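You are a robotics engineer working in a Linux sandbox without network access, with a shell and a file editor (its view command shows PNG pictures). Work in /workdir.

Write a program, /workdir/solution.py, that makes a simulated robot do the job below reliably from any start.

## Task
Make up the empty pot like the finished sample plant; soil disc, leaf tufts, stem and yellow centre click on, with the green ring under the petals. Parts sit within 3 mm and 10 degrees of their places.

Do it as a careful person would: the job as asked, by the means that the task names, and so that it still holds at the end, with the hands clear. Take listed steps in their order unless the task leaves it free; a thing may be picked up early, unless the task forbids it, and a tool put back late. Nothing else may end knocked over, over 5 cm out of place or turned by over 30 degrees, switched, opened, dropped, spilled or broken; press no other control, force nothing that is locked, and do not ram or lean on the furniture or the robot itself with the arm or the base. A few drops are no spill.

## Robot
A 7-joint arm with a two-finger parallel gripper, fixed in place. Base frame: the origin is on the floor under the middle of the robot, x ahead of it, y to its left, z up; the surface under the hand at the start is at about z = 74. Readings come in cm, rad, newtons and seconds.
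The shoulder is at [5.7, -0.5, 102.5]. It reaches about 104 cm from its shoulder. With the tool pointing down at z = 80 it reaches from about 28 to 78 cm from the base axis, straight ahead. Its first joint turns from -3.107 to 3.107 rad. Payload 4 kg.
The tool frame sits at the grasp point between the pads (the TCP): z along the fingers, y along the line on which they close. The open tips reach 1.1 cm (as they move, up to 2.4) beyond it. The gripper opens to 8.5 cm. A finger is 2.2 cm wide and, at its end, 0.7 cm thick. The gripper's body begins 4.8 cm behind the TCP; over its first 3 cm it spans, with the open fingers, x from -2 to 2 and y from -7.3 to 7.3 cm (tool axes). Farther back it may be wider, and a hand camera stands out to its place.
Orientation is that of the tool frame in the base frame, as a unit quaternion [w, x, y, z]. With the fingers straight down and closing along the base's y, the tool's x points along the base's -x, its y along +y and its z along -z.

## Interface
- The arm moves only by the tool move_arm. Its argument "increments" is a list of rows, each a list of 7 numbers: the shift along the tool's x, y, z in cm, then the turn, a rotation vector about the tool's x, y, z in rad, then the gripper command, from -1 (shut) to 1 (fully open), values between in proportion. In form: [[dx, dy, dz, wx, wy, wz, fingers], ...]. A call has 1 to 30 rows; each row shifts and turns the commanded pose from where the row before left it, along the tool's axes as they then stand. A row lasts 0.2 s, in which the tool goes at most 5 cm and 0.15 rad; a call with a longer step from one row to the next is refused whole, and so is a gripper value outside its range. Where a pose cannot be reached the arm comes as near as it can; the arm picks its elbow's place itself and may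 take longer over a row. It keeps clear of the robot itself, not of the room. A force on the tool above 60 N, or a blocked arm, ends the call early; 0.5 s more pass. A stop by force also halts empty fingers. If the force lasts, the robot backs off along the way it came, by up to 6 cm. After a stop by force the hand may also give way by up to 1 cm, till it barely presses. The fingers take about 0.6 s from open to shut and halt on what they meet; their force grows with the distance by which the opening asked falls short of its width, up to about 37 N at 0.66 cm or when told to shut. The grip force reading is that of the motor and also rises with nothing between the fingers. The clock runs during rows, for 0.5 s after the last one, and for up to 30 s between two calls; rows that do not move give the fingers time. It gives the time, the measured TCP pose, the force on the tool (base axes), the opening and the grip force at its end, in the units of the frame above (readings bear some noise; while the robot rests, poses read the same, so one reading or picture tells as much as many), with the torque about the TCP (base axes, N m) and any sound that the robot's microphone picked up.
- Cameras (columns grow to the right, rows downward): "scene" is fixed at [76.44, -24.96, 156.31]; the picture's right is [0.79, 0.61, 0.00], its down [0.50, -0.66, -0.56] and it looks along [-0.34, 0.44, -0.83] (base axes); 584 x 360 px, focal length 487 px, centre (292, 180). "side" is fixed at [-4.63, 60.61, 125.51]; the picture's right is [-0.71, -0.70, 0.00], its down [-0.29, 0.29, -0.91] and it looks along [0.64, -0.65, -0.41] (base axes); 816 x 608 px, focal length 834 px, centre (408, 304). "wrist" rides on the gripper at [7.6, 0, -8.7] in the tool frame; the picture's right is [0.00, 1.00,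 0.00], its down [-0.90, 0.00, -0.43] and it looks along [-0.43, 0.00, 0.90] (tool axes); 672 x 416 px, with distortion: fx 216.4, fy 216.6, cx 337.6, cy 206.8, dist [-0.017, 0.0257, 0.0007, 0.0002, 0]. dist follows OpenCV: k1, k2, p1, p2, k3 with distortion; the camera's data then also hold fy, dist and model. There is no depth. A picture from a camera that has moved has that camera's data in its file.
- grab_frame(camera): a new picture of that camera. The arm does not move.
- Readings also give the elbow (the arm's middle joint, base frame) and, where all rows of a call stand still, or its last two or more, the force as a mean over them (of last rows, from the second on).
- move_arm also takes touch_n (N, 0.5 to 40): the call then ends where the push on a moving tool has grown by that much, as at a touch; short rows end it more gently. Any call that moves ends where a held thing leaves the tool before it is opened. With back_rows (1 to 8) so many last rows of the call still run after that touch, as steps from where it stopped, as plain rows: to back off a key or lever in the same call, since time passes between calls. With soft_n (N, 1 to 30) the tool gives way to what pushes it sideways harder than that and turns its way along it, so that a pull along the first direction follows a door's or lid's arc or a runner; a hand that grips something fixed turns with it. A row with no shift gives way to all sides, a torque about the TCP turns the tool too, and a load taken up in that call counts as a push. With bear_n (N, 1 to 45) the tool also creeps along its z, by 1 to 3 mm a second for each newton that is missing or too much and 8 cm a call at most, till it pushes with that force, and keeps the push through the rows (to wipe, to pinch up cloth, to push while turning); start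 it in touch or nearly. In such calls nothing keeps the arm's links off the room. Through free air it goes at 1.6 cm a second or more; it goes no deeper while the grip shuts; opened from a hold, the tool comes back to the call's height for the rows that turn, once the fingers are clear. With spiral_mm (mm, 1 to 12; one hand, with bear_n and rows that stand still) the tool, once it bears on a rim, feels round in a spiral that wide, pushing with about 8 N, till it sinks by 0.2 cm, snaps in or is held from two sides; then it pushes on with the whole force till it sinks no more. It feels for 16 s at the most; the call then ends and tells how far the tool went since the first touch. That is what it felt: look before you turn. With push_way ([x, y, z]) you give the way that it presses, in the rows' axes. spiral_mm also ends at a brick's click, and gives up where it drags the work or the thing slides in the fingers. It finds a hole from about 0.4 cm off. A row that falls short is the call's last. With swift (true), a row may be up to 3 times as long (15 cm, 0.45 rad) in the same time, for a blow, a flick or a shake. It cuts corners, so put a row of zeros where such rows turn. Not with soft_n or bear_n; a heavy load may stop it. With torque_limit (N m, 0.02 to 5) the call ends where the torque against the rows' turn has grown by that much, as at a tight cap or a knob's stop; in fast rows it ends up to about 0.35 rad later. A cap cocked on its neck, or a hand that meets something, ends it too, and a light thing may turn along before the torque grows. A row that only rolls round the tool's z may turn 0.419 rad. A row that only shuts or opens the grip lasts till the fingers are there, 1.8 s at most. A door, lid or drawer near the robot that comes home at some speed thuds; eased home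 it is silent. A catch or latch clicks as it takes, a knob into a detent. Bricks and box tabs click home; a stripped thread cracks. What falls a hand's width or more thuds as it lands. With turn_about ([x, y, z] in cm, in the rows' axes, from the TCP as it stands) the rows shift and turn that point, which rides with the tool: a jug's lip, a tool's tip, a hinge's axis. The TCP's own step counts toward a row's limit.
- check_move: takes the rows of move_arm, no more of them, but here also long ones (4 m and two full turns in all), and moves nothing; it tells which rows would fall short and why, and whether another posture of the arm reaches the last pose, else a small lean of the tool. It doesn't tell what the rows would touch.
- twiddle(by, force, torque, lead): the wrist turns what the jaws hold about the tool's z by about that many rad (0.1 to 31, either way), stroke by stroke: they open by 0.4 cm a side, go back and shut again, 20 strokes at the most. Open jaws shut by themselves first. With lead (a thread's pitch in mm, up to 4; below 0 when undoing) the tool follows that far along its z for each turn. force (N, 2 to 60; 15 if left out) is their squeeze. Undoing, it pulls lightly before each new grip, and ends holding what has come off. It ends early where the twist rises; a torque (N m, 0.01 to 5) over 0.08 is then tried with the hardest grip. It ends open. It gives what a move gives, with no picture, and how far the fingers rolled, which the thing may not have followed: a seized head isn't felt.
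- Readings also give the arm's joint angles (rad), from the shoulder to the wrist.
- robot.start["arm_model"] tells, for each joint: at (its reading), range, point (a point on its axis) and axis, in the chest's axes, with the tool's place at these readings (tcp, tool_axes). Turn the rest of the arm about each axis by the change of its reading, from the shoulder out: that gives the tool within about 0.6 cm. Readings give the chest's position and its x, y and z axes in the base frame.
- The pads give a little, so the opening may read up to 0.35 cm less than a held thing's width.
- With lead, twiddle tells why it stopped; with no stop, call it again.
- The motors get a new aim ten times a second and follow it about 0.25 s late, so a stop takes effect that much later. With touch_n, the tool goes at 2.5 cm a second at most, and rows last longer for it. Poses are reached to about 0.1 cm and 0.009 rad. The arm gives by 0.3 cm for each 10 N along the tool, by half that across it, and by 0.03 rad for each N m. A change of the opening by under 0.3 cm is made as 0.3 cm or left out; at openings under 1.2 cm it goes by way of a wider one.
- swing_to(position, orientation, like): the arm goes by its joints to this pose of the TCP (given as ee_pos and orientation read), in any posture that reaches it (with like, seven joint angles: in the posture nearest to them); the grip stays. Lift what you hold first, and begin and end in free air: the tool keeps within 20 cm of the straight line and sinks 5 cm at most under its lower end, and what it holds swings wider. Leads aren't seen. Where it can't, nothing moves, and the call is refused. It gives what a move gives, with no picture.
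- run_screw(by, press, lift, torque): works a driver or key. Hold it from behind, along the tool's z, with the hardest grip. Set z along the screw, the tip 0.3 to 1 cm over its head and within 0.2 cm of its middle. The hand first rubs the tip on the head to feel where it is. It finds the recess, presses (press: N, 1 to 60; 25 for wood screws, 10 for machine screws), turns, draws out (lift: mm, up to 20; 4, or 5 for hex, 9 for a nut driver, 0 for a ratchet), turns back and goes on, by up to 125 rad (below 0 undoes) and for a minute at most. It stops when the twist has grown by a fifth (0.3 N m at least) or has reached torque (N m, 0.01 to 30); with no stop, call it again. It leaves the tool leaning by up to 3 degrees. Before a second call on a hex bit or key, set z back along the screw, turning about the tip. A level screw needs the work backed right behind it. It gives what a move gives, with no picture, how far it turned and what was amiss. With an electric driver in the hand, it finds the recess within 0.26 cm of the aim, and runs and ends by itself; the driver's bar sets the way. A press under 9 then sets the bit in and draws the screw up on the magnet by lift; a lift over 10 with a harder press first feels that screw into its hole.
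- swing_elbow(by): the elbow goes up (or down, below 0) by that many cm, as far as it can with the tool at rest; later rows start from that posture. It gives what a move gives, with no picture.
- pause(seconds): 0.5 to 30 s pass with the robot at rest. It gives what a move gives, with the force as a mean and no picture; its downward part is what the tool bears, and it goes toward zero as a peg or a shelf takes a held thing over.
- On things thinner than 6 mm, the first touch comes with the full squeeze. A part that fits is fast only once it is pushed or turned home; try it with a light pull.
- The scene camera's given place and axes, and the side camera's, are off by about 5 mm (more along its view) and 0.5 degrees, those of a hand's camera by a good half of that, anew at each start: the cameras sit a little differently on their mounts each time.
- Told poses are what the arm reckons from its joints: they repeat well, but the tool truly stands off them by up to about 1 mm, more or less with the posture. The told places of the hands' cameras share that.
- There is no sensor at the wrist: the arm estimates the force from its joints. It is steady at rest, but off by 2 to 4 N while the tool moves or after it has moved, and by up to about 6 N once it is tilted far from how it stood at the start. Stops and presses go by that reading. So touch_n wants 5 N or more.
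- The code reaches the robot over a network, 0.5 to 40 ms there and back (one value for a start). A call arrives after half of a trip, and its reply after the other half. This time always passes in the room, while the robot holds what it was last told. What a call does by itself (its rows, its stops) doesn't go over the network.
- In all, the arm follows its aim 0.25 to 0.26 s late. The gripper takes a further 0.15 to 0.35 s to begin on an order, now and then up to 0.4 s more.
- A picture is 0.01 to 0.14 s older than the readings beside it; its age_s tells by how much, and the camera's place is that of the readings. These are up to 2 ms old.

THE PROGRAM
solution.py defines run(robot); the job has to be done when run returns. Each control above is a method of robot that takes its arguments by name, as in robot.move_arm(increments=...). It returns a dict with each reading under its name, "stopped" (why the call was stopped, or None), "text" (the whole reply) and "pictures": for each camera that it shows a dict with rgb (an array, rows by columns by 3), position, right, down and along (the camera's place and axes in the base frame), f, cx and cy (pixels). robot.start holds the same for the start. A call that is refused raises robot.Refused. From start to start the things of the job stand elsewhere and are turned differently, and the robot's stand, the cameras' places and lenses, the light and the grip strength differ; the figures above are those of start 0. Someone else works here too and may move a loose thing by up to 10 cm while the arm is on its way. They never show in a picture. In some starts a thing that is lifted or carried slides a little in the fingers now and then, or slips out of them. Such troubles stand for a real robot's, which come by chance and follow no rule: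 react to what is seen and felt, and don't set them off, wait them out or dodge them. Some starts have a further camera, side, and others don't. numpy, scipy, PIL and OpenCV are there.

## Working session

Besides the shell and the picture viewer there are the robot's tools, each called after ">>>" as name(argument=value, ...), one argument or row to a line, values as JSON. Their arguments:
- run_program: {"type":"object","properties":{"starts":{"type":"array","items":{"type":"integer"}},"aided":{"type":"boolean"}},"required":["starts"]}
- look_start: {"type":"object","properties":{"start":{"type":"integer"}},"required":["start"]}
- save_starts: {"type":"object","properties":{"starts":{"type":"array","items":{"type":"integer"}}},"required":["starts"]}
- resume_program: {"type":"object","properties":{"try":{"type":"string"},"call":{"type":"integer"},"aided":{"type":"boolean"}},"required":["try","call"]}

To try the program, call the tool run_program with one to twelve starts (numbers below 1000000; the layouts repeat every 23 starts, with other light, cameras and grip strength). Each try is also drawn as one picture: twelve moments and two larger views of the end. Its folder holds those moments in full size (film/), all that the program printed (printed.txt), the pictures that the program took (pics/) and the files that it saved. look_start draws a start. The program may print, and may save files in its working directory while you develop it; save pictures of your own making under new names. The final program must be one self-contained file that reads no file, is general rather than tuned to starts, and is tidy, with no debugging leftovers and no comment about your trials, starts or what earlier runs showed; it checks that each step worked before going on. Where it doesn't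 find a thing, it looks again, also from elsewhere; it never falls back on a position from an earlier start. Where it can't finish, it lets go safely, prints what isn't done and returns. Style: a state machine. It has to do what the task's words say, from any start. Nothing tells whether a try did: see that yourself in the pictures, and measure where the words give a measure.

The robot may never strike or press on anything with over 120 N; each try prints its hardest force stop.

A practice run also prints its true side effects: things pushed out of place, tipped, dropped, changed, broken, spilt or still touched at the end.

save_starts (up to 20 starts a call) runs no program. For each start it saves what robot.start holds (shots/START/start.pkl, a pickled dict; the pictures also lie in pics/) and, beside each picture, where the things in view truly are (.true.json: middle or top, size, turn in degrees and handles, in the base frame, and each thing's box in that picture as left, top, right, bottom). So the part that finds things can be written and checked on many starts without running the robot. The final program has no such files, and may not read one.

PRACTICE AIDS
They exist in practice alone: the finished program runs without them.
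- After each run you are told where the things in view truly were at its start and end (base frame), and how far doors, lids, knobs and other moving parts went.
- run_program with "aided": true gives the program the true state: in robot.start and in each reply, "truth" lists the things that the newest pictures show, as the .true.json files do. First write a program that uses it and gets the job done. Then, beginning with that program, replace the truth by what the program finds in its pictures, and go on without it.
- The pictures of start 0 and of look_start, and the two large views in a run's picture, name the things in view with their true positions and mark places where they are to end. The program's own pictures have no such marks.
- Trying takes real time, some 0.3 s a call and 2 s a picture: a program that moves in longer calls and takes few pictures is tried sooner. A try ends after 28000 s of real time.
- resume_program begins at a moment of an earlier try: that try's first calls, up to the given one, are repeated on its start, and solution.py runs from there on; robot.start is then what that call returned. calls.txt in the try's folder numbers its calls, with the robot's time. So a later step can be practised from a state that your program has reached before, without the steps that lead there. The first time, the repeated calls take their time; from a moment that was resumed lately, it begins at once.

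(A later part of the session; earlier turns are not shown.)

View /workdir/v/a.png

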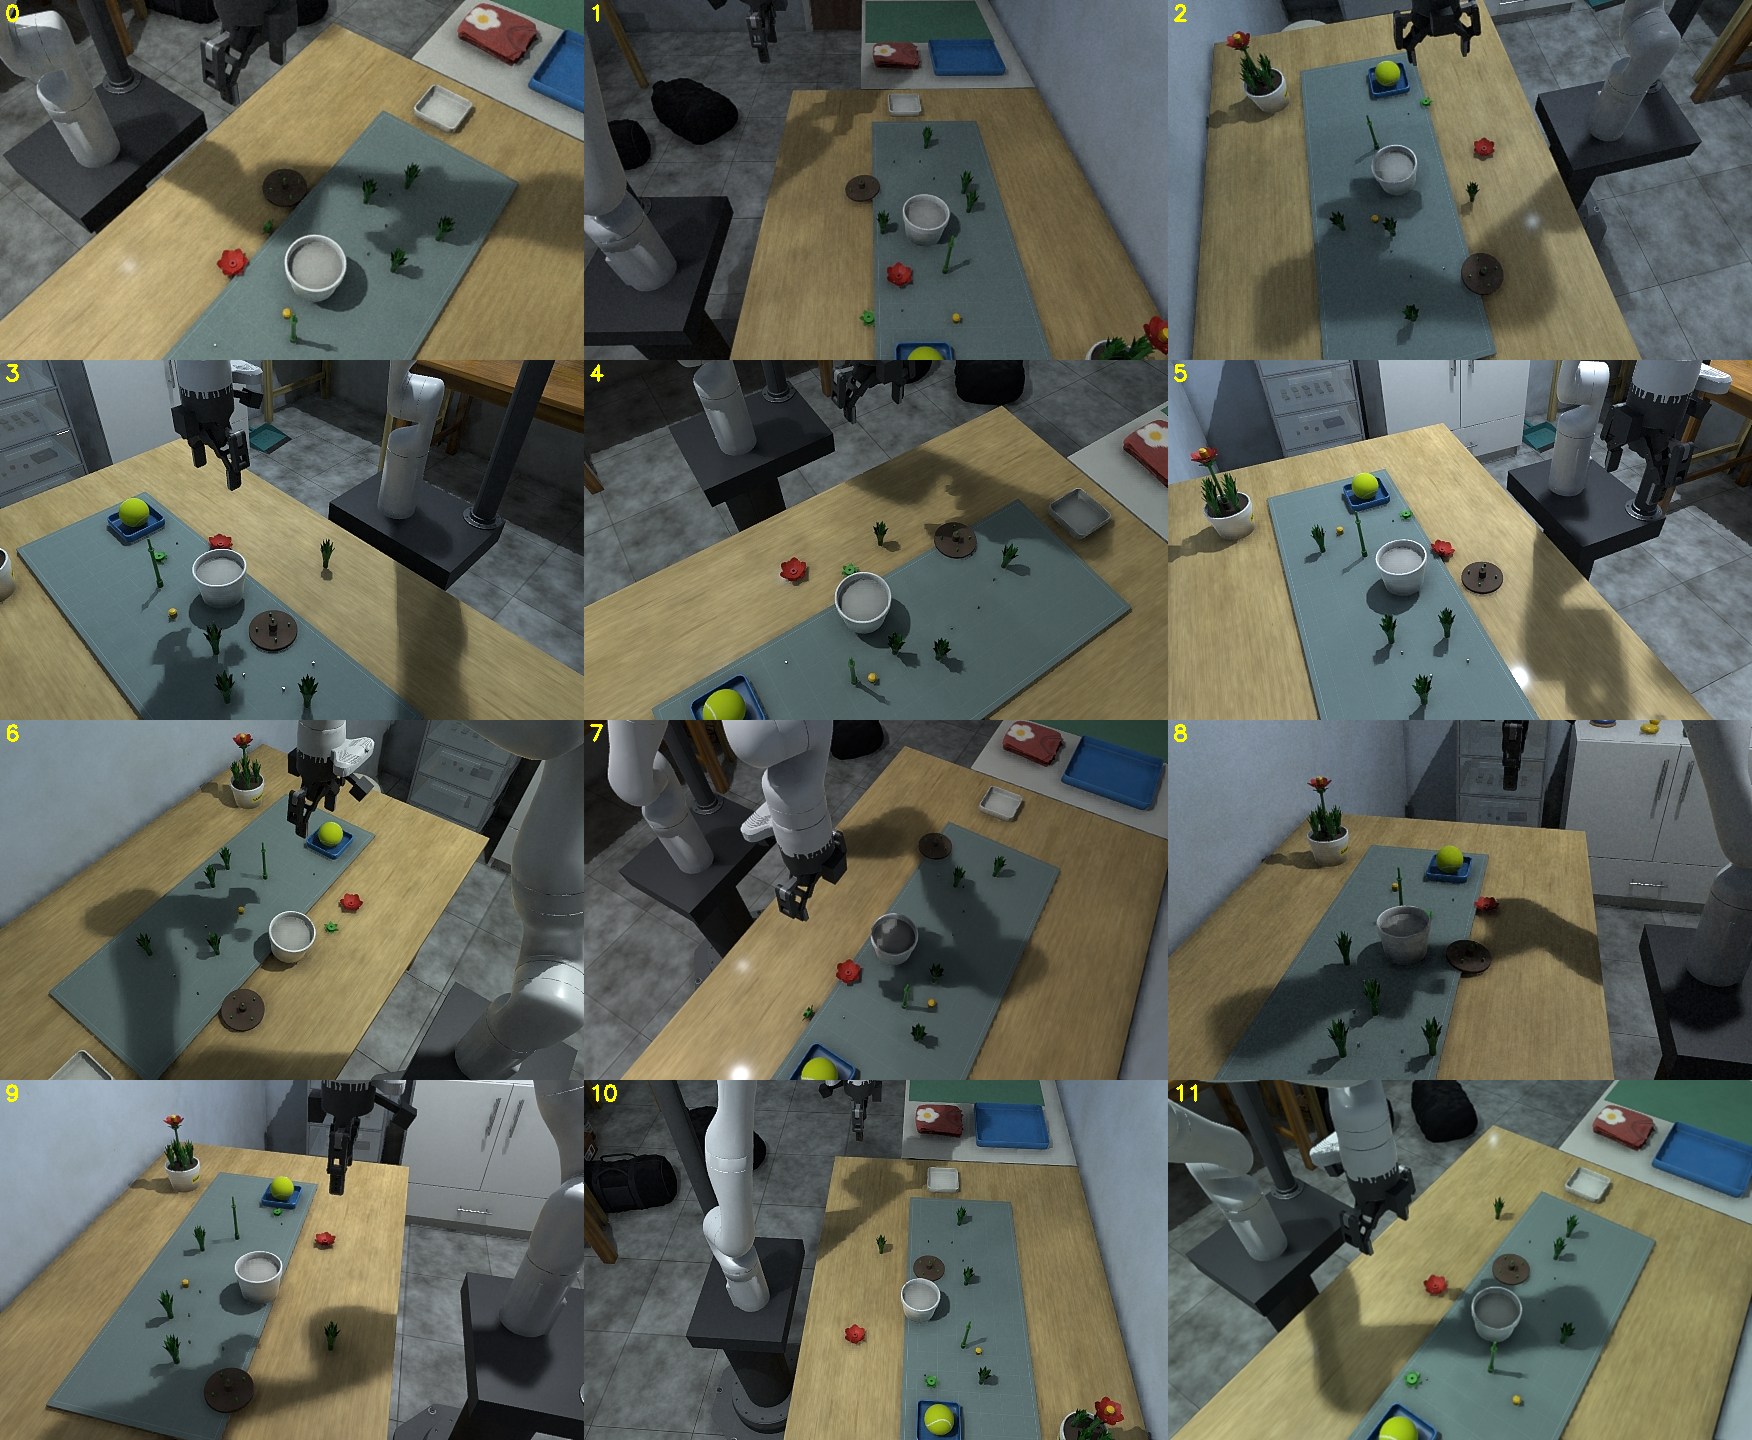

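View /workdir/v/b.png

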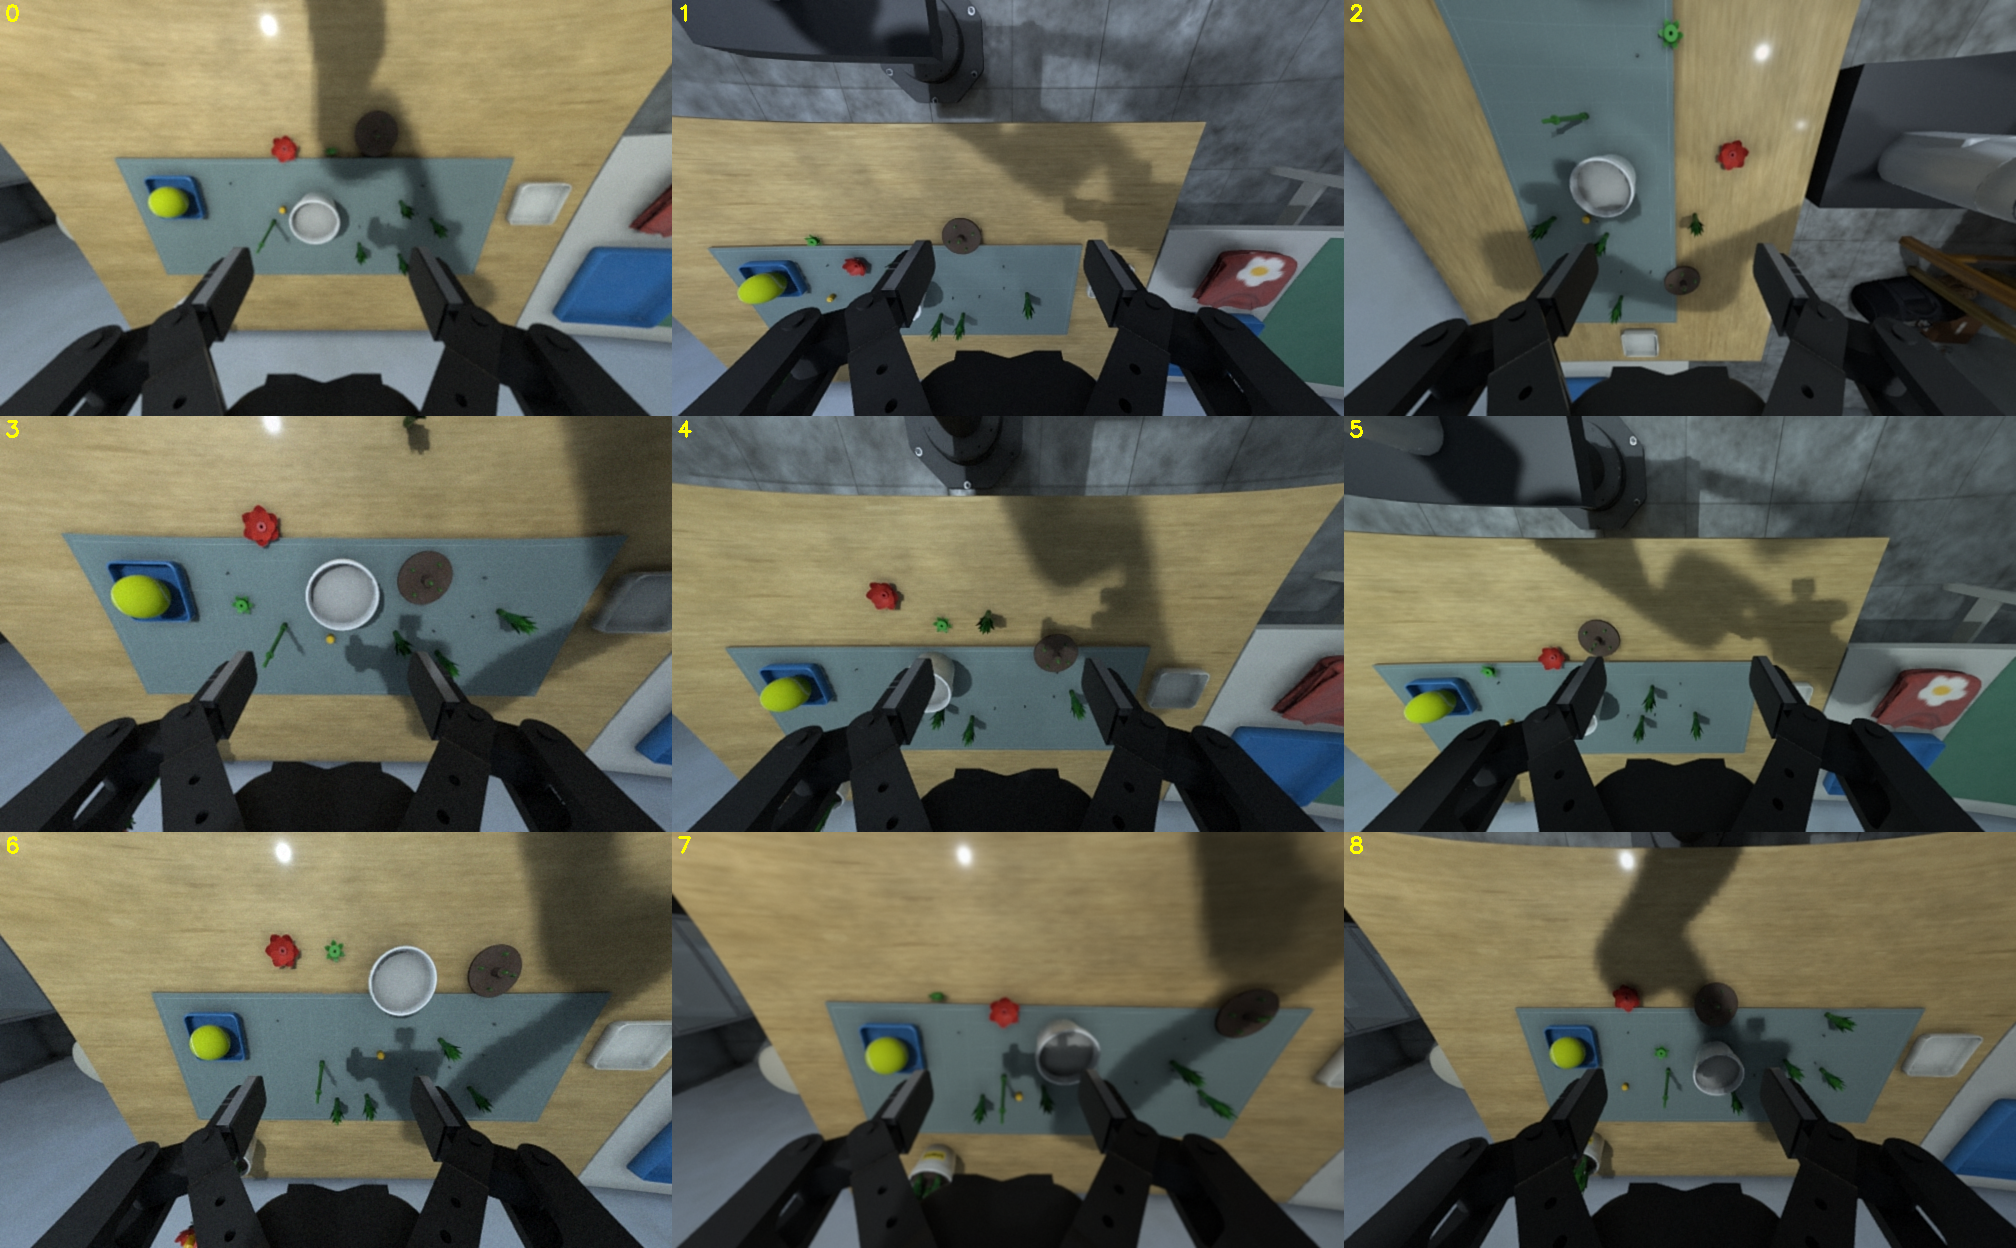

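View /workdir/v/c.png

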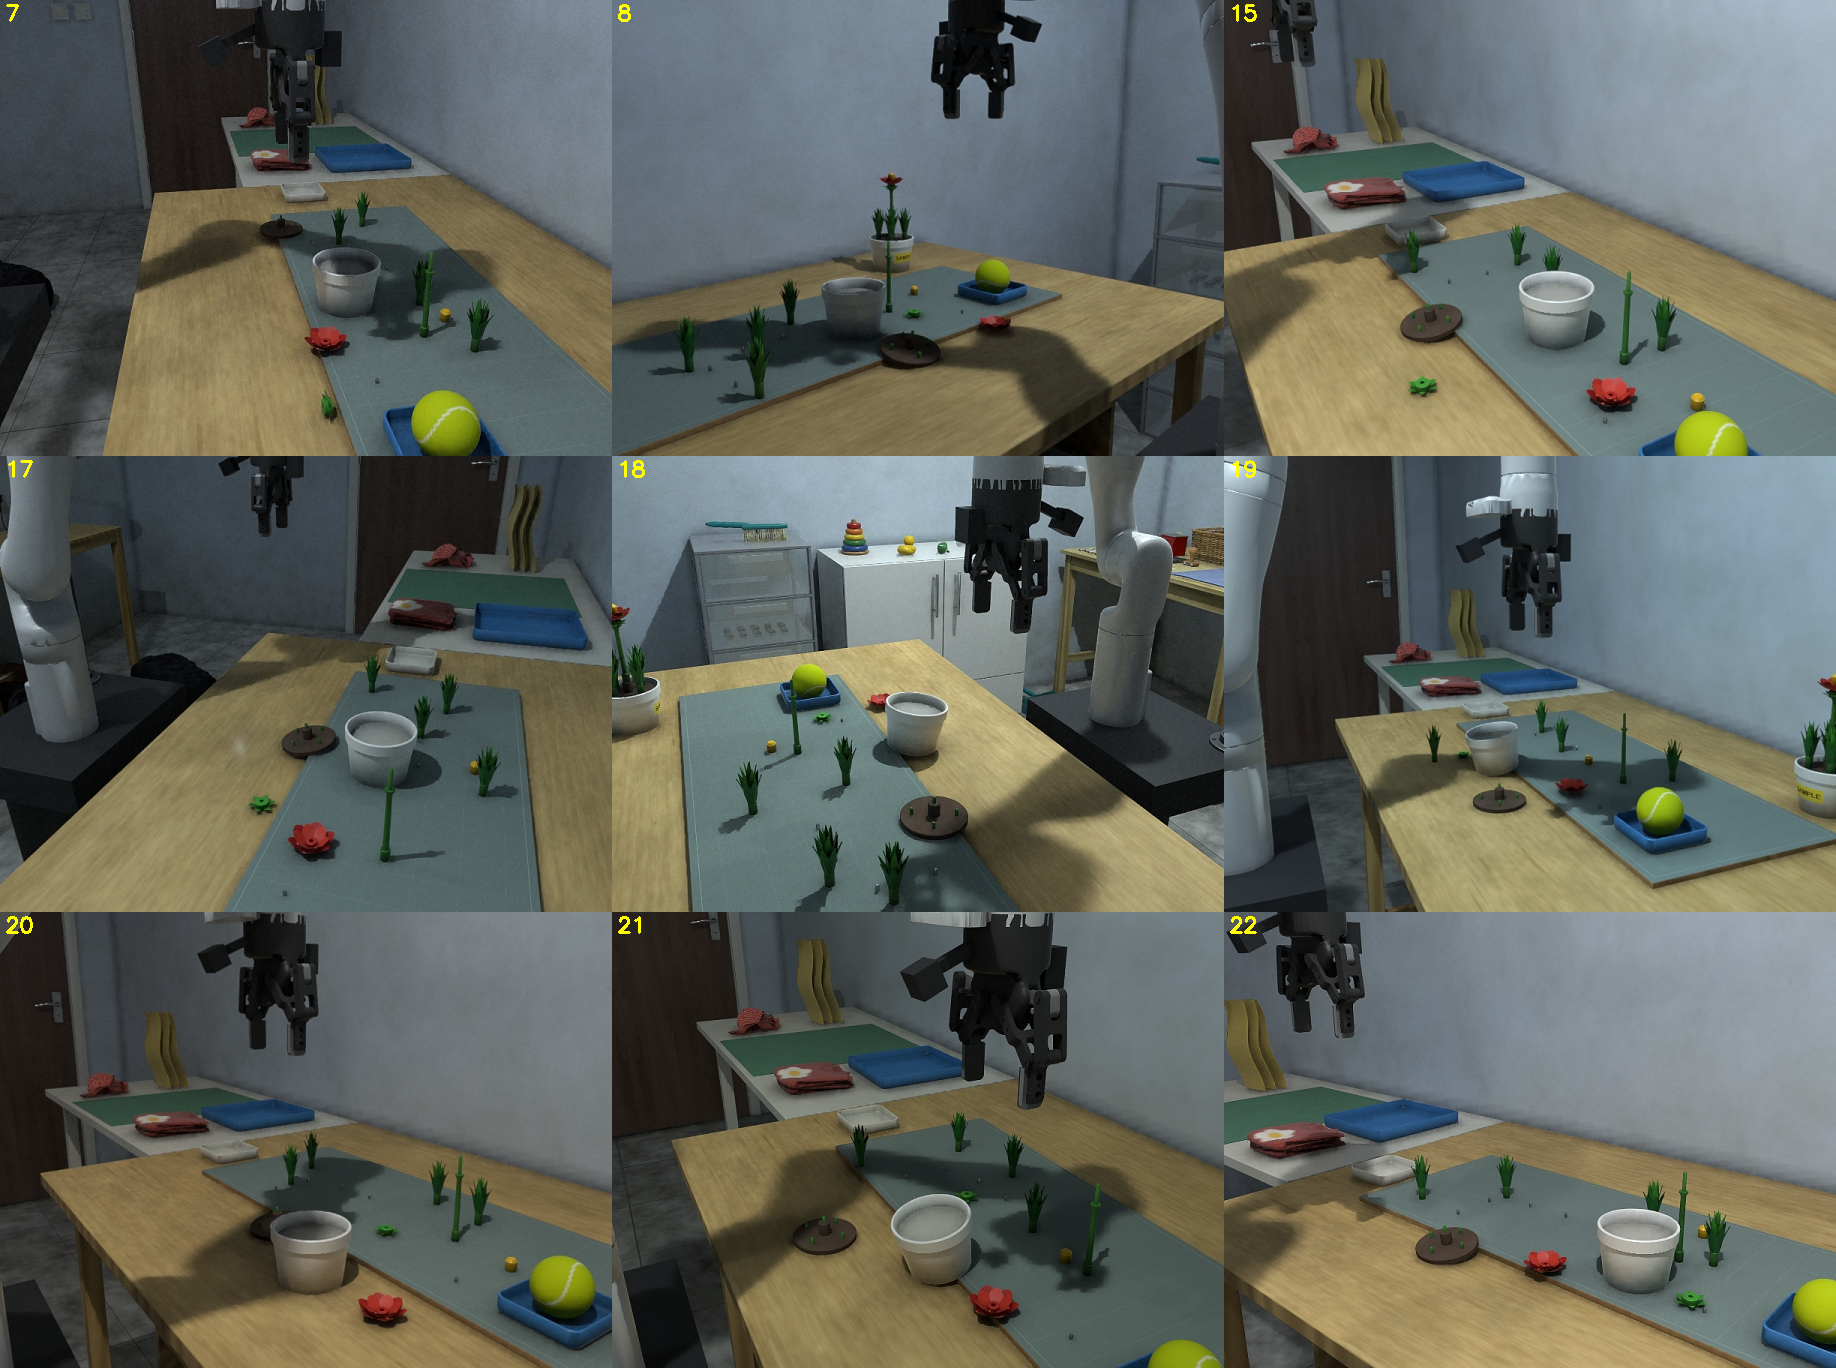

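```bash
cd /workdir; cat > base.py <<'E'
import numpy as np, cv2, pickle, time
from scipy.spatial.transform import Rotation as Rot
def quat_R(q): return Rot.from_quat([q[1],q[2],q[3],q[0]]).as_matrix()
def rot(v): return Rot.from_rotvec(np.asarray(v,float)).as_matrix()
def rvec(R): return Rot.from_matrix(R).as_rotvec()
DOWN=np.diag([-1.,1,-1])
def toolR(yaw,pitch=0.):
    "yaw: heading of the camera's view; pitch>0 leans the fingers ahead"
    return rot([0,0,yaw])@rot([0,-pitch,0])@DOWN
class Arm:
    def __init__(s,robot):
        s.r=robot; s.g=1.0; s.take(robot.start); s.shots=[]
    def take(s,d):
        s.last=d; s.p=np.array(d['ee_pos'],float); s.R=quat_R(d['orientation']); return d
    def rows(s,p,R,g,step=4.0,turn=0.13,nmin=1):
        dp=np.asarray(p,float)-s.p; w=rvec(s.R.T@R)
        n=int(max(nmin,np.ceil(np.linalg.norm(dp)/step),np.ceil(np.linalg.norm(w)/turn)))
        return [list((s.R@rot(w*i/n)).T@dp/n)+list(w/n)+[g] for i in range(n)]
    def move(s,p,R=None,g=None,step=4.0,still=0,**kw):
        R=s.R if R is None else R
        if g is not None: s.g=g
        rows=s.rows(p,R,s.g,step)+[[0]*6+[s.g]]*still
        for i in range(0,len(rows),30):
            d=s.take(s.r.move_arm(increments=[[float(x) for x in r] for r in rows[i:i+30]],**kw))
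            if d['stopped']: break
        return d
    def grip(s,g,n=1):
        s.g=g; return s.take(s.r.move_arm(increments=[[0]*6+[float(g)]]*n))
    def look(s,cam='wrist',tag=''):
        d=s.r.grab_frame(camera=cam); pic=dict(d['pictures'][cam]); pic.update(p=s.p.copy(),R=s.R.copy(),tag=tag,cam=cam,truth=d.get('truth'),gap=s.last['finger_gap'],q=s.last['joint angles'])
        s.shots.append(pic); return pic
    def save(s): pickle.dump(s.shots,open('shots.pkl','wb'))
def things(d,name): return [t for t in (d['truth']['things'] if isinstance(d['truth'],dict) else d['truth']) if t['name']==name]
E
cat > solution.py <<'E'
import sys, os
sys.path.insert(0,'/workdir')
from base import *
def run(robot):
    print(os.getcwd(), robot.start.keys())
    print(robot.start['truth'])
    a=Arm(robot)
    d=a.move(a.p+[0,0,2]); print(d['text']); print(d.keys(), d['pictures'].keys())
    g=robot.grab_frame(camera='wrist'); print(g['text'],g.keys())
    for name in ['soil disc','empty flower pot','leaf tuft','flower stem','sepal ring','petal ring','flower centre']:
        t=things(robot.start,name)[0]; c=np.array(t['centre']); top=t['foot_top_z'][1]
        for yaw,h in ((0,3.5),(1.2,3.5)):
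            a.move([a.p[0],a.p[1],96]); a.move([c[0],c[1],96],toolR(yaw))
            tgt=np.array([c[0],c[1],max(top+h,86 if name in('flower centre','petal ring') else 0)])
            d=a.move(tgt,toolR(yaw)); print(name,tgt,a.p,np.round(rvec(a.R.T@toolR(yaw)),4),d['force'],d['clock'],d['joint angles'])
            a.look(tag=name)
    a.save()
E
```

```text
(no output)
```

>>> run_program(
  starts=[9],
  aided=true,
)

```text
start 9: the program ran to its end; ended at 58 s after 58 calls; force stops 0; side effects: none; picture: runs/003_start9/film.png
truly, at the start (base frame, cm): empty flower pot middle [61.6, 5.4, 78.6], turned -142.0 degrees; sepal ring middle [65.8, -24.4, 75.4], turned 27.0 degrees; petal ring middle [50.9, -16.1, 74.8], turned 32.0 degrees; soil disc middle [59.6, 30.8, 76.6], turned 1.0 degrees; leaf tuft middle [79.7, -5.0, 78.7], turned 38.0 degrees; leaf tuft middle [77.5, 17.2, 78.7], turned 180.0 degrees; leaf tuft middle [71.4, 27.3, 78.7], turned 97.0 degrees; leaf tuft middle [43.8, 16.6, 77.8], turned -14.0 degrees; flower stem middle [72.9, -11.5, 81.2], turned -90.0 degrees; flower centre middle [78.4, 7.8, 75.8], turned 59.0 degrees
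truly, at the end (base frame, cm): empty flower pot middle [61.6, 5.4, 78.6], turned -142.0 degrees; sepal ring middle [65.8, -24.4, 75.4], turned 27.0 degrees; petal ring middle [50.9, -16.1, 74.8], turned 32.0 degrees; soil disc middle [59.6, 30.8, 76.6], turned 1.0 degrees; leaf tuft middle [79.7, -5.0, 78.7], turned 38.0 degrees; leaf tuft middle [77.5, 17.2, 78.7], turned 180.0 degrees; leaf tuft middle [71.4, 27.3, 78.7], turned 97.0 degrees; leaf tuft middle [43.8, 16.6, 77.8], turned -14.0 degrees; flower stem middle [72.9, -11.5, 81.2], turned -90.0 degrees; flower centre middle [78.4, 7.8, 75.8], turned 59.0 degrees; plant kit board middle [73.9, -1.0, 74.8], turned -90.0 degrees; tennis ball middle [66.3, -31.9, 78.6], turned 91.0 degrees; blue odds dish middle [66.4, -32.0, 76.0], turned -90.0 degrees
tion: [-0.01, -0.01, 102.48]
chest axes: [[1.0, 0.0, 0.0], [0.0, 1.0, 0.0], [0.0, 0.0, 1.0]]
dict_keys(['stopped', 'text', 'clock', 'ee_pos', 'orientation', 'force', 'torque', 'finger_gap', 'gripper_force', 'joint angles', 'elbow', "joints allow a turn about the tool's z of", 'chest position', 'chest axes', 'truth', 'pictures']) dict_keys([])
taken dict_keys(['stopped', 'text', 'taken', 'truth', 'pictures'])
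soil disc [59.6 30.8 81.9] [59.75 30.83 82.1 ] [0.    0.004 0.   ] [-1.4, 1.5, 1.1] 6.0 [0.171, 1.107, -0.89, 1.087, 0.815, 1.274, 2.168]
soil disc [59.6 30.8 81.9] [59.65 30.62 92.35] [ 0.001   0.0056 -0.1644] [0.8, 0.4, 0.5] 11.2 [0.134, 1.361, -1.859, 0.951, 1.562, 1.92, 3.061]
empty flower pot [61.6  5.4 85.9] [61.64  5.3  85.88] [-0.004 -0.002  0.002] [0.6, 0.6, -1.2] 15.3 [-0.456, 1.267, -1.51, 1.323, 1.262, 1.592, 2.281]
empty flower pot [61.6  5.4 85.9] [61.37  5.45 95.73] [-0.0045 -0.0006 -0.3989] [-1.4, 1.2, 0.1] 19.7 [-0.363, 1.363, -2.004, 1.194, 1.531, 2.047, 3.058]
leaf tuft [79.7 -5.  86.1] [74.29 -2.09 90.56] [-0.002   0.004   0.2224] [-0.2, 0.9, 0.6] 22.7 [-0.241, 1.346, -1.721, 0.524, 1.588, 1.838, 3.065]
leaf tuft [79.7 -5.  86.1] [74.24 -2.14 91.43] [-0.0106  0.0155 -0.9694] [-0.2, 1.9, 0.1] 25.0 [-0.25, 1.344, -1.772, 0.546, 1.625, 1.85, 3.061]
flower stem [ 72.9 -11.5  91. ] [ 73.06 -11.62  91.01] [-0.004  0.     0.   ] [-2.0, 0.5, 1.3] 28.6 [-0.379, 1.351, -1.778, 0.531, 1.641, 1.864, 2.979]
flower stem [ 72.9 -11.5  91. ] [ 72.63 -11.52  95.44] [-0.003   0.0082 -1.158 ] [-0.8, -0.8, 1.0] 31.8 [-0.351, 1.29, -1.815, 0.454, 1.663, 1.92, 3.061]
sepal ring [ 65.8 -24.4  79.4] [ 65.89 -24.17  79.94] [-0.008  0.004  0.006] [0.2, 3.6, 7.5] 35.9 [-0.77, 1.491, -1.662, 0.962, 1.567, 1.689, 2.953]
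sepal ring [ 65.8 -24.4  79.4] [ 65.6  -24.62  93.44] [ 0.0035  0.0024 -1.196 ] [-0.7, 0.8, 0.4] 39.2 [-0.698, 1.328, -1.817, 0.752, 1.576, 1.915, 3.061]
petal ring [ 50.9 -16.1  86. ] [ 50.9  -15.96  85.93] [ 0.    -0.002  0.006] [-0.7, 1.7, 1.8] 42.9 [-1.021, 1.293, -1.648, 1.646, 1.286, 1.625, 2.503]
petal ring [ 50.9 -16.1  86. ] [ 50.85 -15.92  95.87] [-0.0017 -0.0011 -0.5887] [-2.0, -0.2, 0.7] 46.9 [-0.922, 1.361, -2.049, 1.511, 1.368, 2.049, 3.061]
flower centre [78.4  7.8 86. ] [77.81  7.36 87.1 ] [-0.002  0.01   0.004] [0.2, 0.2, 0.7] 55.1 [0.127, 1.379, -2.62, 0.035, 2.62, 1.782, 3.004]
flower centre [78.4  7.8 86. ] [77.56  7.47 89.33] [-0.0114  0.0203 -1.1159] [-1.3, 1.2, -0.9] 58.4 [0.115, 1.367, -2.595, 0.086, 2.583, 1.826, 3.065]
```

```bash
cd /workdir; ls runs/003_start9 runs/003_start9/*/ | head -60; head -c 2500 runs/003_start9/printed.txt; head -8 runs/003_start9/calls.txt
```

```text
runs/003_start9:
calls.txt
film
film.png
pics
printed.txt
shots.pkl
solution.py

runs/003_start9/film/:
00_0s.png
01_6s.png
02_11s.png
03_17s.png
04_23s.png
05_29s.png
06_29s.png
07_34s.png
08_40s.png
09_46s.png
10_55s.png
11_58s.png

runs/003_start9/pics/:
000_scene.json
000_scene.png
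000_side.json
000_side.png
000_wrist.json
000_wrist.png
002_wrist.json
002_wrist.png
007_wrist.json
007_wrist.png
012_wrist.json
012_wrist.png
016_wrist.json
016_wrist.png
021_wrist.json
021_wrist.png
026_wrist.json
026_wrist.png
030_wrist.json
030_wrist.png
035_wrist.json
035_wrist.png
039_wrist.json
039_wrist.png
044_wrist.json
044_wrist.png
048_wrist.json
048_wrist.png
053_wrist.json
053_wrist.png
058_wrist.json
058_wrist.png
063_wrist.json
063_wrist.png
067_wrist.json
067_wrist.png
/workdir/runs/003_start9 dict_keys(['stopped', 'text', 'clock', 'ee_pos', 'orientation', 'force', 'torque', 'finger_gap', 'gripper_force', 'joint angles', 'elbow', 'chest position', 'chest axes', 'truth', 'pictures', 'arm_model'])
[{'name': 'empty flower pot', 'centre': [61.6, 5.4, 78.6], 'size': [10.1, 10.1, 7.5], 'yaw': -142.0, 'tilt': 0, 'foot_top_z': [74.9, 82.4]}, {'name': 'sepal ring', 'centre': [65.8, -24.4, 75.4], 'size': [2.0, 2.0, 1.0], 'yaw': 27.0, 'tilt': 0, 'foot_top_z': [74.9, 75.9]}, {'name': 'petal ring', 'centre': [50.9, -16.1, 74.8], 'size': [5.8, 5.1, 1.5], 'yaw': 32.0, 'tilt': 0, 'foot_top_z': [74.0, 75.5]}, {'name': 'soil disc', 'centre': [59.6, 30.8, 76.6], 'size': [8.9, 8.9, 3.5], 'yaw': 1.0, 'tilt': 0, 'foot_top_z': [74.9, 78.4]}, {'name': 'leaf tuft', 'centre': [79.7, -5.0, 78.7], 'size': [3.4, 3.3, 7.7], 'yaw': 38.0, 'tilt': 0, 'foot_top_z': [74.9, 82.6]}, {'name': 'leaf tuft', 'centre': [77.5, 17.2, 78.7], 'size': [3.4, 3.3, 7.7], 'yaw': 180.0, 'tilt': 0, 'foot_top_z': [74.9, 82.6]}, {'name': 'leaf tuft', 'centre': [71.4, 27.3, 78.7], 'size': [3.4, 3.3, 7.7], 'yaw': 97.0, 'tilt': 0, 'foot_top_z': [74.9, 82.6]}, {'name': 'leaf tuft', 'centre': [43.8, 16.6, 77.8], 'size': [3.4, 3.3, 7.7], 'yaw': -14.0, 'tilt': 0, 'foot_top_z': [74.0, 81.7]}, {'name': 'flower stem',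 'centre': [72.9, -11.5, 81.2], 'size': [1.2, 1.2, 12.6], 'yaw': -90.0, 'tilt': 0, 'foot_top_z': [74.9, 87.5]}, {'name': 'flower centre', 'centre': [78.4, 7.8, 75.8], 'size': [1.5, 1.5, 1.8], 'yaw': 59.0, 'tilt': 0, 'foot_top_z': [74.9, 76.6]}]
clock: 1.3
ee_pos: [45.1, 9.75, 111.1]
orientation: [0.0, 0.0, 1.0, 0.0]
force: [-1.2, 1.1, -0.2]
torque: [-0.24, -0.23, -0.03]
finger_gap: 8.53
gripper_force: 0.0
joint angles: [-0.557, 0.473, -1.302, 1.382, 0.456, 1.62, 2.45]
elbow: [21.3, -10.7, 140.18]
joints allow a turn about the tool's z of: [5.934, -1.047]
chest position: [-0.01, -0.01, 102.48]
chest axes: [[1.0, 0.0, 0.0], [0.0, 1.0, 0.0], [0.0, 0.0, 1.0]]
dict_keys(['stopped', 'text', 'clock', 'ee_pos', 'orientation', 'force', 'torque', 'finger_gap', 'gripper_force', 'joint angles', 'elbow', "joints allow a turn about the tool's z of", 'chest position', 'chest axes', 'truth', 'pictures']) dict_keys([])
taken dict_keys(['stopped', 'text', 'taken', 'truth', 'pictures'])
soil disc [59.6 30.8 81.9] [59.75 30.83 82.1 ] [0.    0.004 0.   ] [-1.4, 1.5, 1.1] 6.0 [0.171, 1.107, -0.89, 1.087, 0.815, 1.274, 2.168]
soil disc [59.6 30.8 81.9] [59.65 30.62 92.35] [ 0.001   0.0056 -0.161 1.3 s move_arm
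2 1.3 s grab_frame
3 2.7 s move_arm
4 4.6 s move_arm
5 6.0 s move_arm
6 6.0 s grab_frame
7 7.5 s move_arm
8 10.3 s move_arm
```

View /workdir/runs/003_start9/film.png

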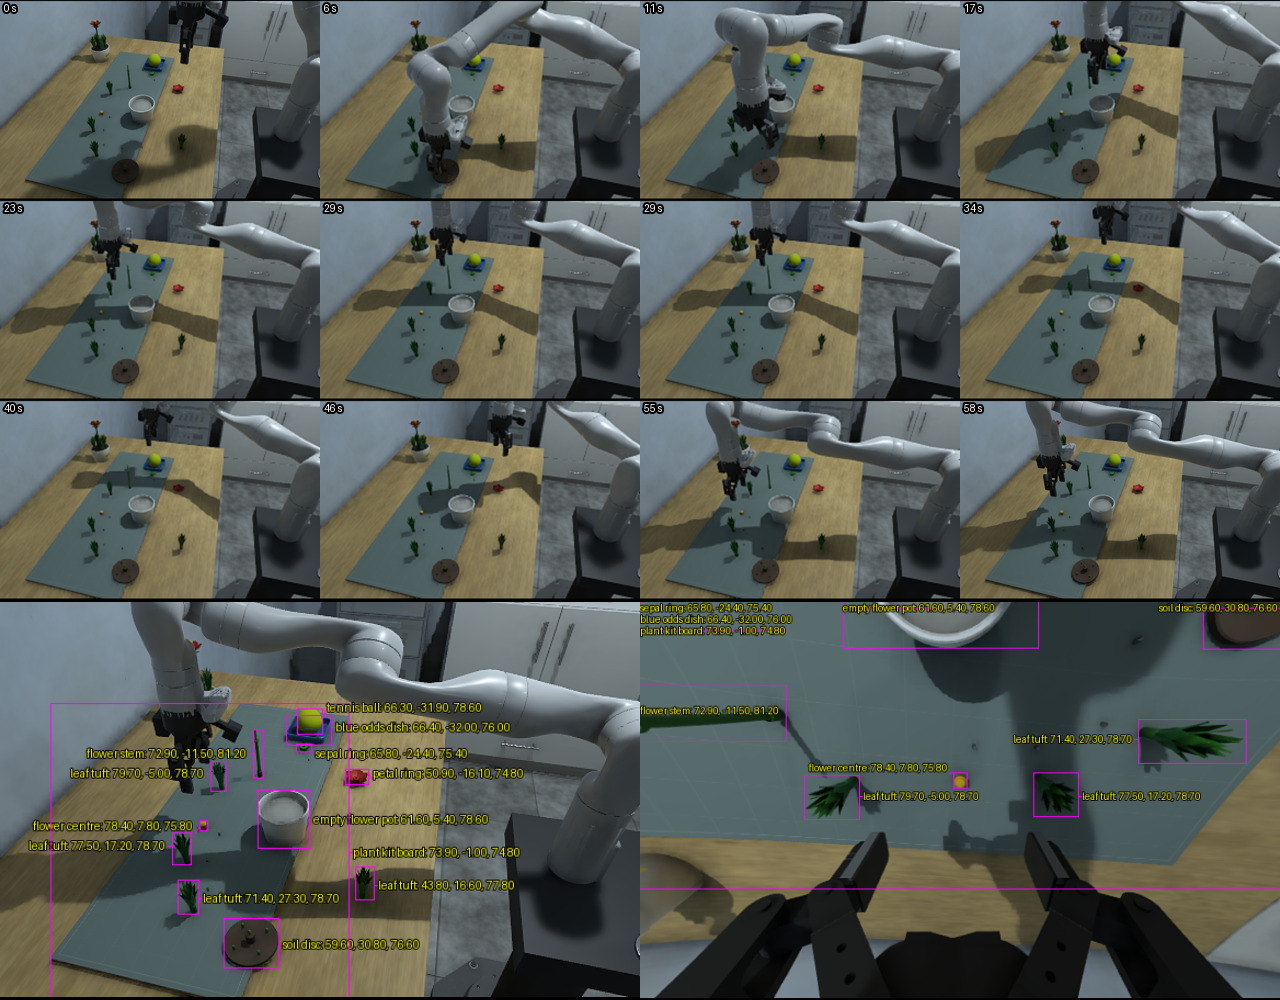

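```bash
cd /workdir; python3 - <<'E'
import cv2, numpy as np
ims=[cv2.imread(f'runs/003_start9/pics/{n:03d}_wrist.png') for n in (7,16,35,44,53,26)]
ims=[cv2.resize(i[70:320,186:486],None,fx=2,fy=2,interpolation=cv2.INTER_CUBIC) for i in ims]
cv2.imwrite('v/a.png',np.vstack([np.hstack(ims[:3]),np.hstack(ims[3:])]))
E
```

```text
(no output)
```

View /workdir/v/a.png

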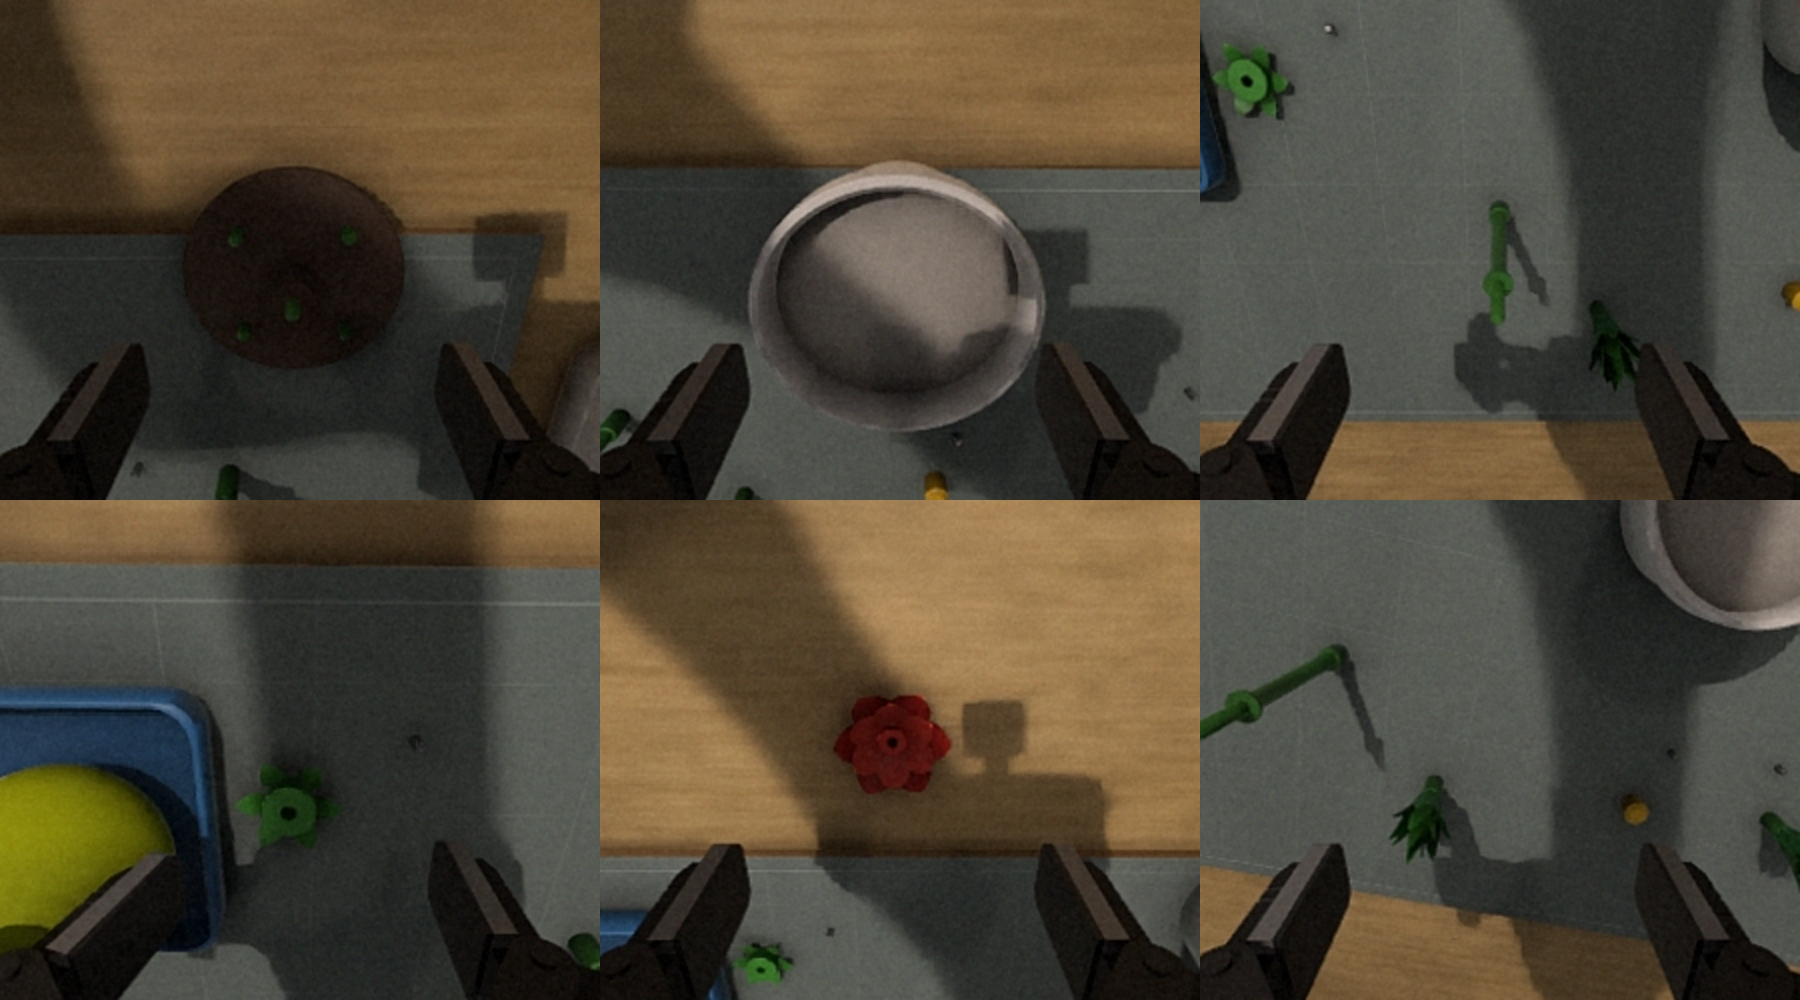

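```bash
cd /workdir; cat > solution.py <<'E'
import sys, os
sys.path.insert(0,'/workdir')
from base import *
np.set_printoptions(precision=3,suppress=True,linewidth=150)
def run(robot):
    a=Arm(robot)
    def rep(t,tgt,R): print(t,np.round(a.p-tgt,3),np.round(rvec(R.T@a.R),4),a.last['force'],a.last['clock'],a.last['joint angles'],a.last['elbow'])
    R=toolR(0); tgt=np.array([60,5,96.])
    a.move(tgt,R); rep('move',tgt,R)
    a.grip(1); rep('still',tgt,R)
    a.take(robot.pause(seconds=1)); rep('pause',tgt,R)
    for i in range(3): a.move(tgt,R); rep('again',tgt,R)
    d=a.take(robot.swing_elbow(by=30)); print(d['text']); rep('elbow',tgt,R)
    for i in range(2): a.move(tgt,R); rep('again',tgt,R)
    for dv in ([.03,0,0],[.03,0,0],[0,.05,0],[0,-.05,0],[.1,0,0],[-.1,0,0],[0,0,-1],[0,0,-3],[0,0,4]):
        tgt=a.p+dv; a.move(tgt,R); rep(str(dv),tgt,R)
    for y in (-1.5,-3,-1.5,0,1.0,0):
        R=toolR(y); a.move(tgt,R); rep('yaw%s'%y,tgt,R)
    for tgt in ([45,25,96],[70,-15,96],[45,25,96],[60,5,96]):
        a.move(tgt,R); rep('far',tgt,R)
        a.move(tgt,R); rep('again',tgt,R)
    print(robot.check_move(increments=[[-30,0,0,0,0,0,1]])['text'])
    print(robot.check_move(increments=[[0,0,0,0,0,-2.5,1]]))
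    d=a.take(robot.swing_to(position=[60,5,96],orientation=[0,0,1,0],like=[0,0.6,0,1.2,0,1.3,1.57])); print(d['text'])
    for g in (0.5,0,-0.5,-0.7,-0.8,-0.9,-1):
        d=a.grip(g); print(g,d['finger_gap'],d['gripper_force'],d['clock'])
        if g in(0,-0.7,-1): a.look(); 
    a.look('side'); a.save()
E
```

```text
(no output)
```

>>> run_program(
  starts=[3],
  aided=true,
)

```text
start 3: the program ran to its end; ended at 64 s after 46 calls; force stops 0; side effects: none; picture: runs/004_start3/film.png
truly, at the start (base frame, cm): empty flower pot middle [55.1, -6.2, 78.6], turned -112.0 degrees; sepal ring middle [58.8, -23.4, 75.4], turned -91.0 degrees; petal ring middle [46.4, -18.5, 74.9], turned 180.0 degrees; soil disc middle [54.1, 7.5, 76.6], turned -78.0 degrees; leaf tuft middle [64.4, 4.0, 78.7], turned -90.0 degrees; leaf tuft middle [68.6, 12.6, 78.7], turned 132.0 degrees; leaf tuft middle [59.9, 21.9, 78.7], turned -4.0 degrees; leaf tuft middle [34.0, 2.0, 77.8], turned -30.0 degrees; flower stem middle [62.9, -16.5, 81.2], turned -90.0 degrees; flower centre middle [65.3, -8.1, 75.8], turned 108.0 degrees; plant kit board middle [63.9, -6.0, 74.8], turned -90.0 degrees; tennis ball middle [56.4, -37.0, 78.6], turned 90.0 degrees; blue odds dish middle [56.4, -37.0, 76.0], turned -90.0 degrees
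truly, at the end (base frame, cm): empty flower pot middle [55.1, -6.2, 78.6], turned -112.0 degrees; sepal ring middle [58.8, -23.4, 75.4], turned -91.0 degrees; petal ring middle [46.4, -18.5, 74.9], turned 180.0 degrees; soil disc middle [54.1, 7.5, 76.6], turned -78.0 degrees; leaf tuft middle [64.4, 4.0, 78.7], turned -90.0 degrees; leaf tuft middle [68.6, 12.6, 78.7], turned 132.0 degrees; leaf tuft middle [59.9, 21.9, 78.7], turned -4.0 degrees; leaf tuft middle [34.0, 2.0, 77.8], turned -30.0 degrees; flower stem middle [62.9, -16.5, 81.2], turned -90.0 degrees; flower centre middle [65.3, -8.1, 75.8], turned 108.0 degrees; plant kit board middle [63.9, -6.0, 74.8], turned -90.0 degrees; white odds dish middle [58.4, 44.0, 75.1], turned -90.0 degrees
again [0.   0.09 0.  ] [ 0.004 -0.002  0.   ] [-0.7, -0.7, 1.4] 39.3 [0.716, 1.084, 1.646, 1.304, -1.112, 1.756, -2.492] [35.1, 23.68, 121.6]
would fall short: row 1 (row 1: joint 7 at its end (1 is at the shoulder); short by 15.2 cm and 0.0 rad; no clear posture reaches the last pose from here)
{'stopped': None, 'text': 'every row is in reach', 'every row is in reach': '', 'truth': [{'name': 'empty flower pot', 'centre': [55.1, -6.2, 78.6], 'size': [10.1, 10.1, 7.5], 'yaw': -112.0, 'tilt': 0, 'foot_top_z': [74.9, 82.4]}, {'name': 'sepal ring', 'centre': [58.8, -23.4, 75.4], 'size': [2.0, 2.0, 1.0], 'yaw': -91.0, 'tilt': 0, 'foot_top_z': [74.9, 75.9]}, {'name': 'petal ring', 'centre': [46.4, -18.5, 74.9], 'size': [5.8, 5.1, 1.5], 'yaw': 180.0, 'tilt': 10, 'foot_top_z': [73.5, 76.2]}, {'name': 'soil disc', 'centre': [54.1, 7.5, 76.6], 'size': [8.9, 8.9, 3.5], 'yaw': -78.0, 'tilt': 0, 'foot_top_z': [74.9, 78.4]}, {'name': 'leaf tuft', 'centre': [64.4, 4.0, 78.7], 'size': [3.4, 3.3, 7.7], 'yaw': -90.0, 'tilt': 0, 'foot_top_z':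 [74.9, 82.6]}, {'name': 'leaf tuft', 'centre': [68.6, 12.6, 78.7], 'size': [3.4, 3.3, 7.7], 'yaw': 132.0, 'tilt': 0, 'foot_top_z': [74.9, 82.6]}, {'name': 'leaf tuft', 'centre': [59.9, 21.9, 78.7], 'size': [3.4, 3.3, 7.7], 'yaw': -4.0, 'tilt': 0, 'foot_top_z': [74.9, 82.6]}, {'name': 'leaf tuft', 'centre': [34.0, 2.0, 77.8], 'size': [3.4, 3.3, 7.7], 'yaw': -30.0, 'tilt': 0, 'foot_top_z': [74.0, 81.7]}, {'name': 'flower stem', 'centre': [62.9, -16.5, 81.2], 'size': [1.2, 1.2, 12.6], 'yaw': -90.0, 'tilt': 0, 'foot_top_z': [74.9, 87.5]}, {'name': 'flower centre', 'centre': [65.3, -8.1, 75.8], 'size': [1.5, 1.5, 1.8], 'yaw': 108.0, 'tilt': 0, 'foot_top_z': [74.9, 76.6]}, {'name': 'plant kit board', 'centre': [63.9, -6.0, 74.8], 'size': [84.0, 32.0, 1.7], 'yaw': -90.0, 'tilt': 0, 'foot_top_z': [74.0, 75.7]}, {'name': 'white odds dish', 'centre': [58.4, 44.0, 75.1], 'size': [10.0, 10.0, 2.2], 'yaw': -90.0, 'tilt': 0, 'foot_top_z': [74.0, 76.2]}], 'pictures': {}}
clock: 54.7
ee_pos: [59.98, 5.05, 95.98]
orientation: [0.0, -0.001, 1.0, -0.003]
force: [0.8, -1.0, 2.4]
torque: [0.29, 0.19, -0.03]
finger_gap: 8.53
gripper_force: 0.0
joint angles: [-0.361, 0.805, -0.958, 1.25, 0.648, 1.4, 2.597]
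elbow: [33.71, -11.42, 132.0]
chest position: [0.01, 0.01, 102.5]
chest axes: [[1.0, 0.0, 0.0], [0.0, 1.0, 0.0], [0.0, 0.0, 1.0]]
0.5 6.39 0.0 56.0
0 4.19 0.0 57.2
-0.5 2.11 0.1 58.4
-0.7 1.33 0.0 59.5
-0.8 0.84 0.0 60.7
-0.9 0.47 0.1 62.3
-1 0.0 22.0 63.4
```

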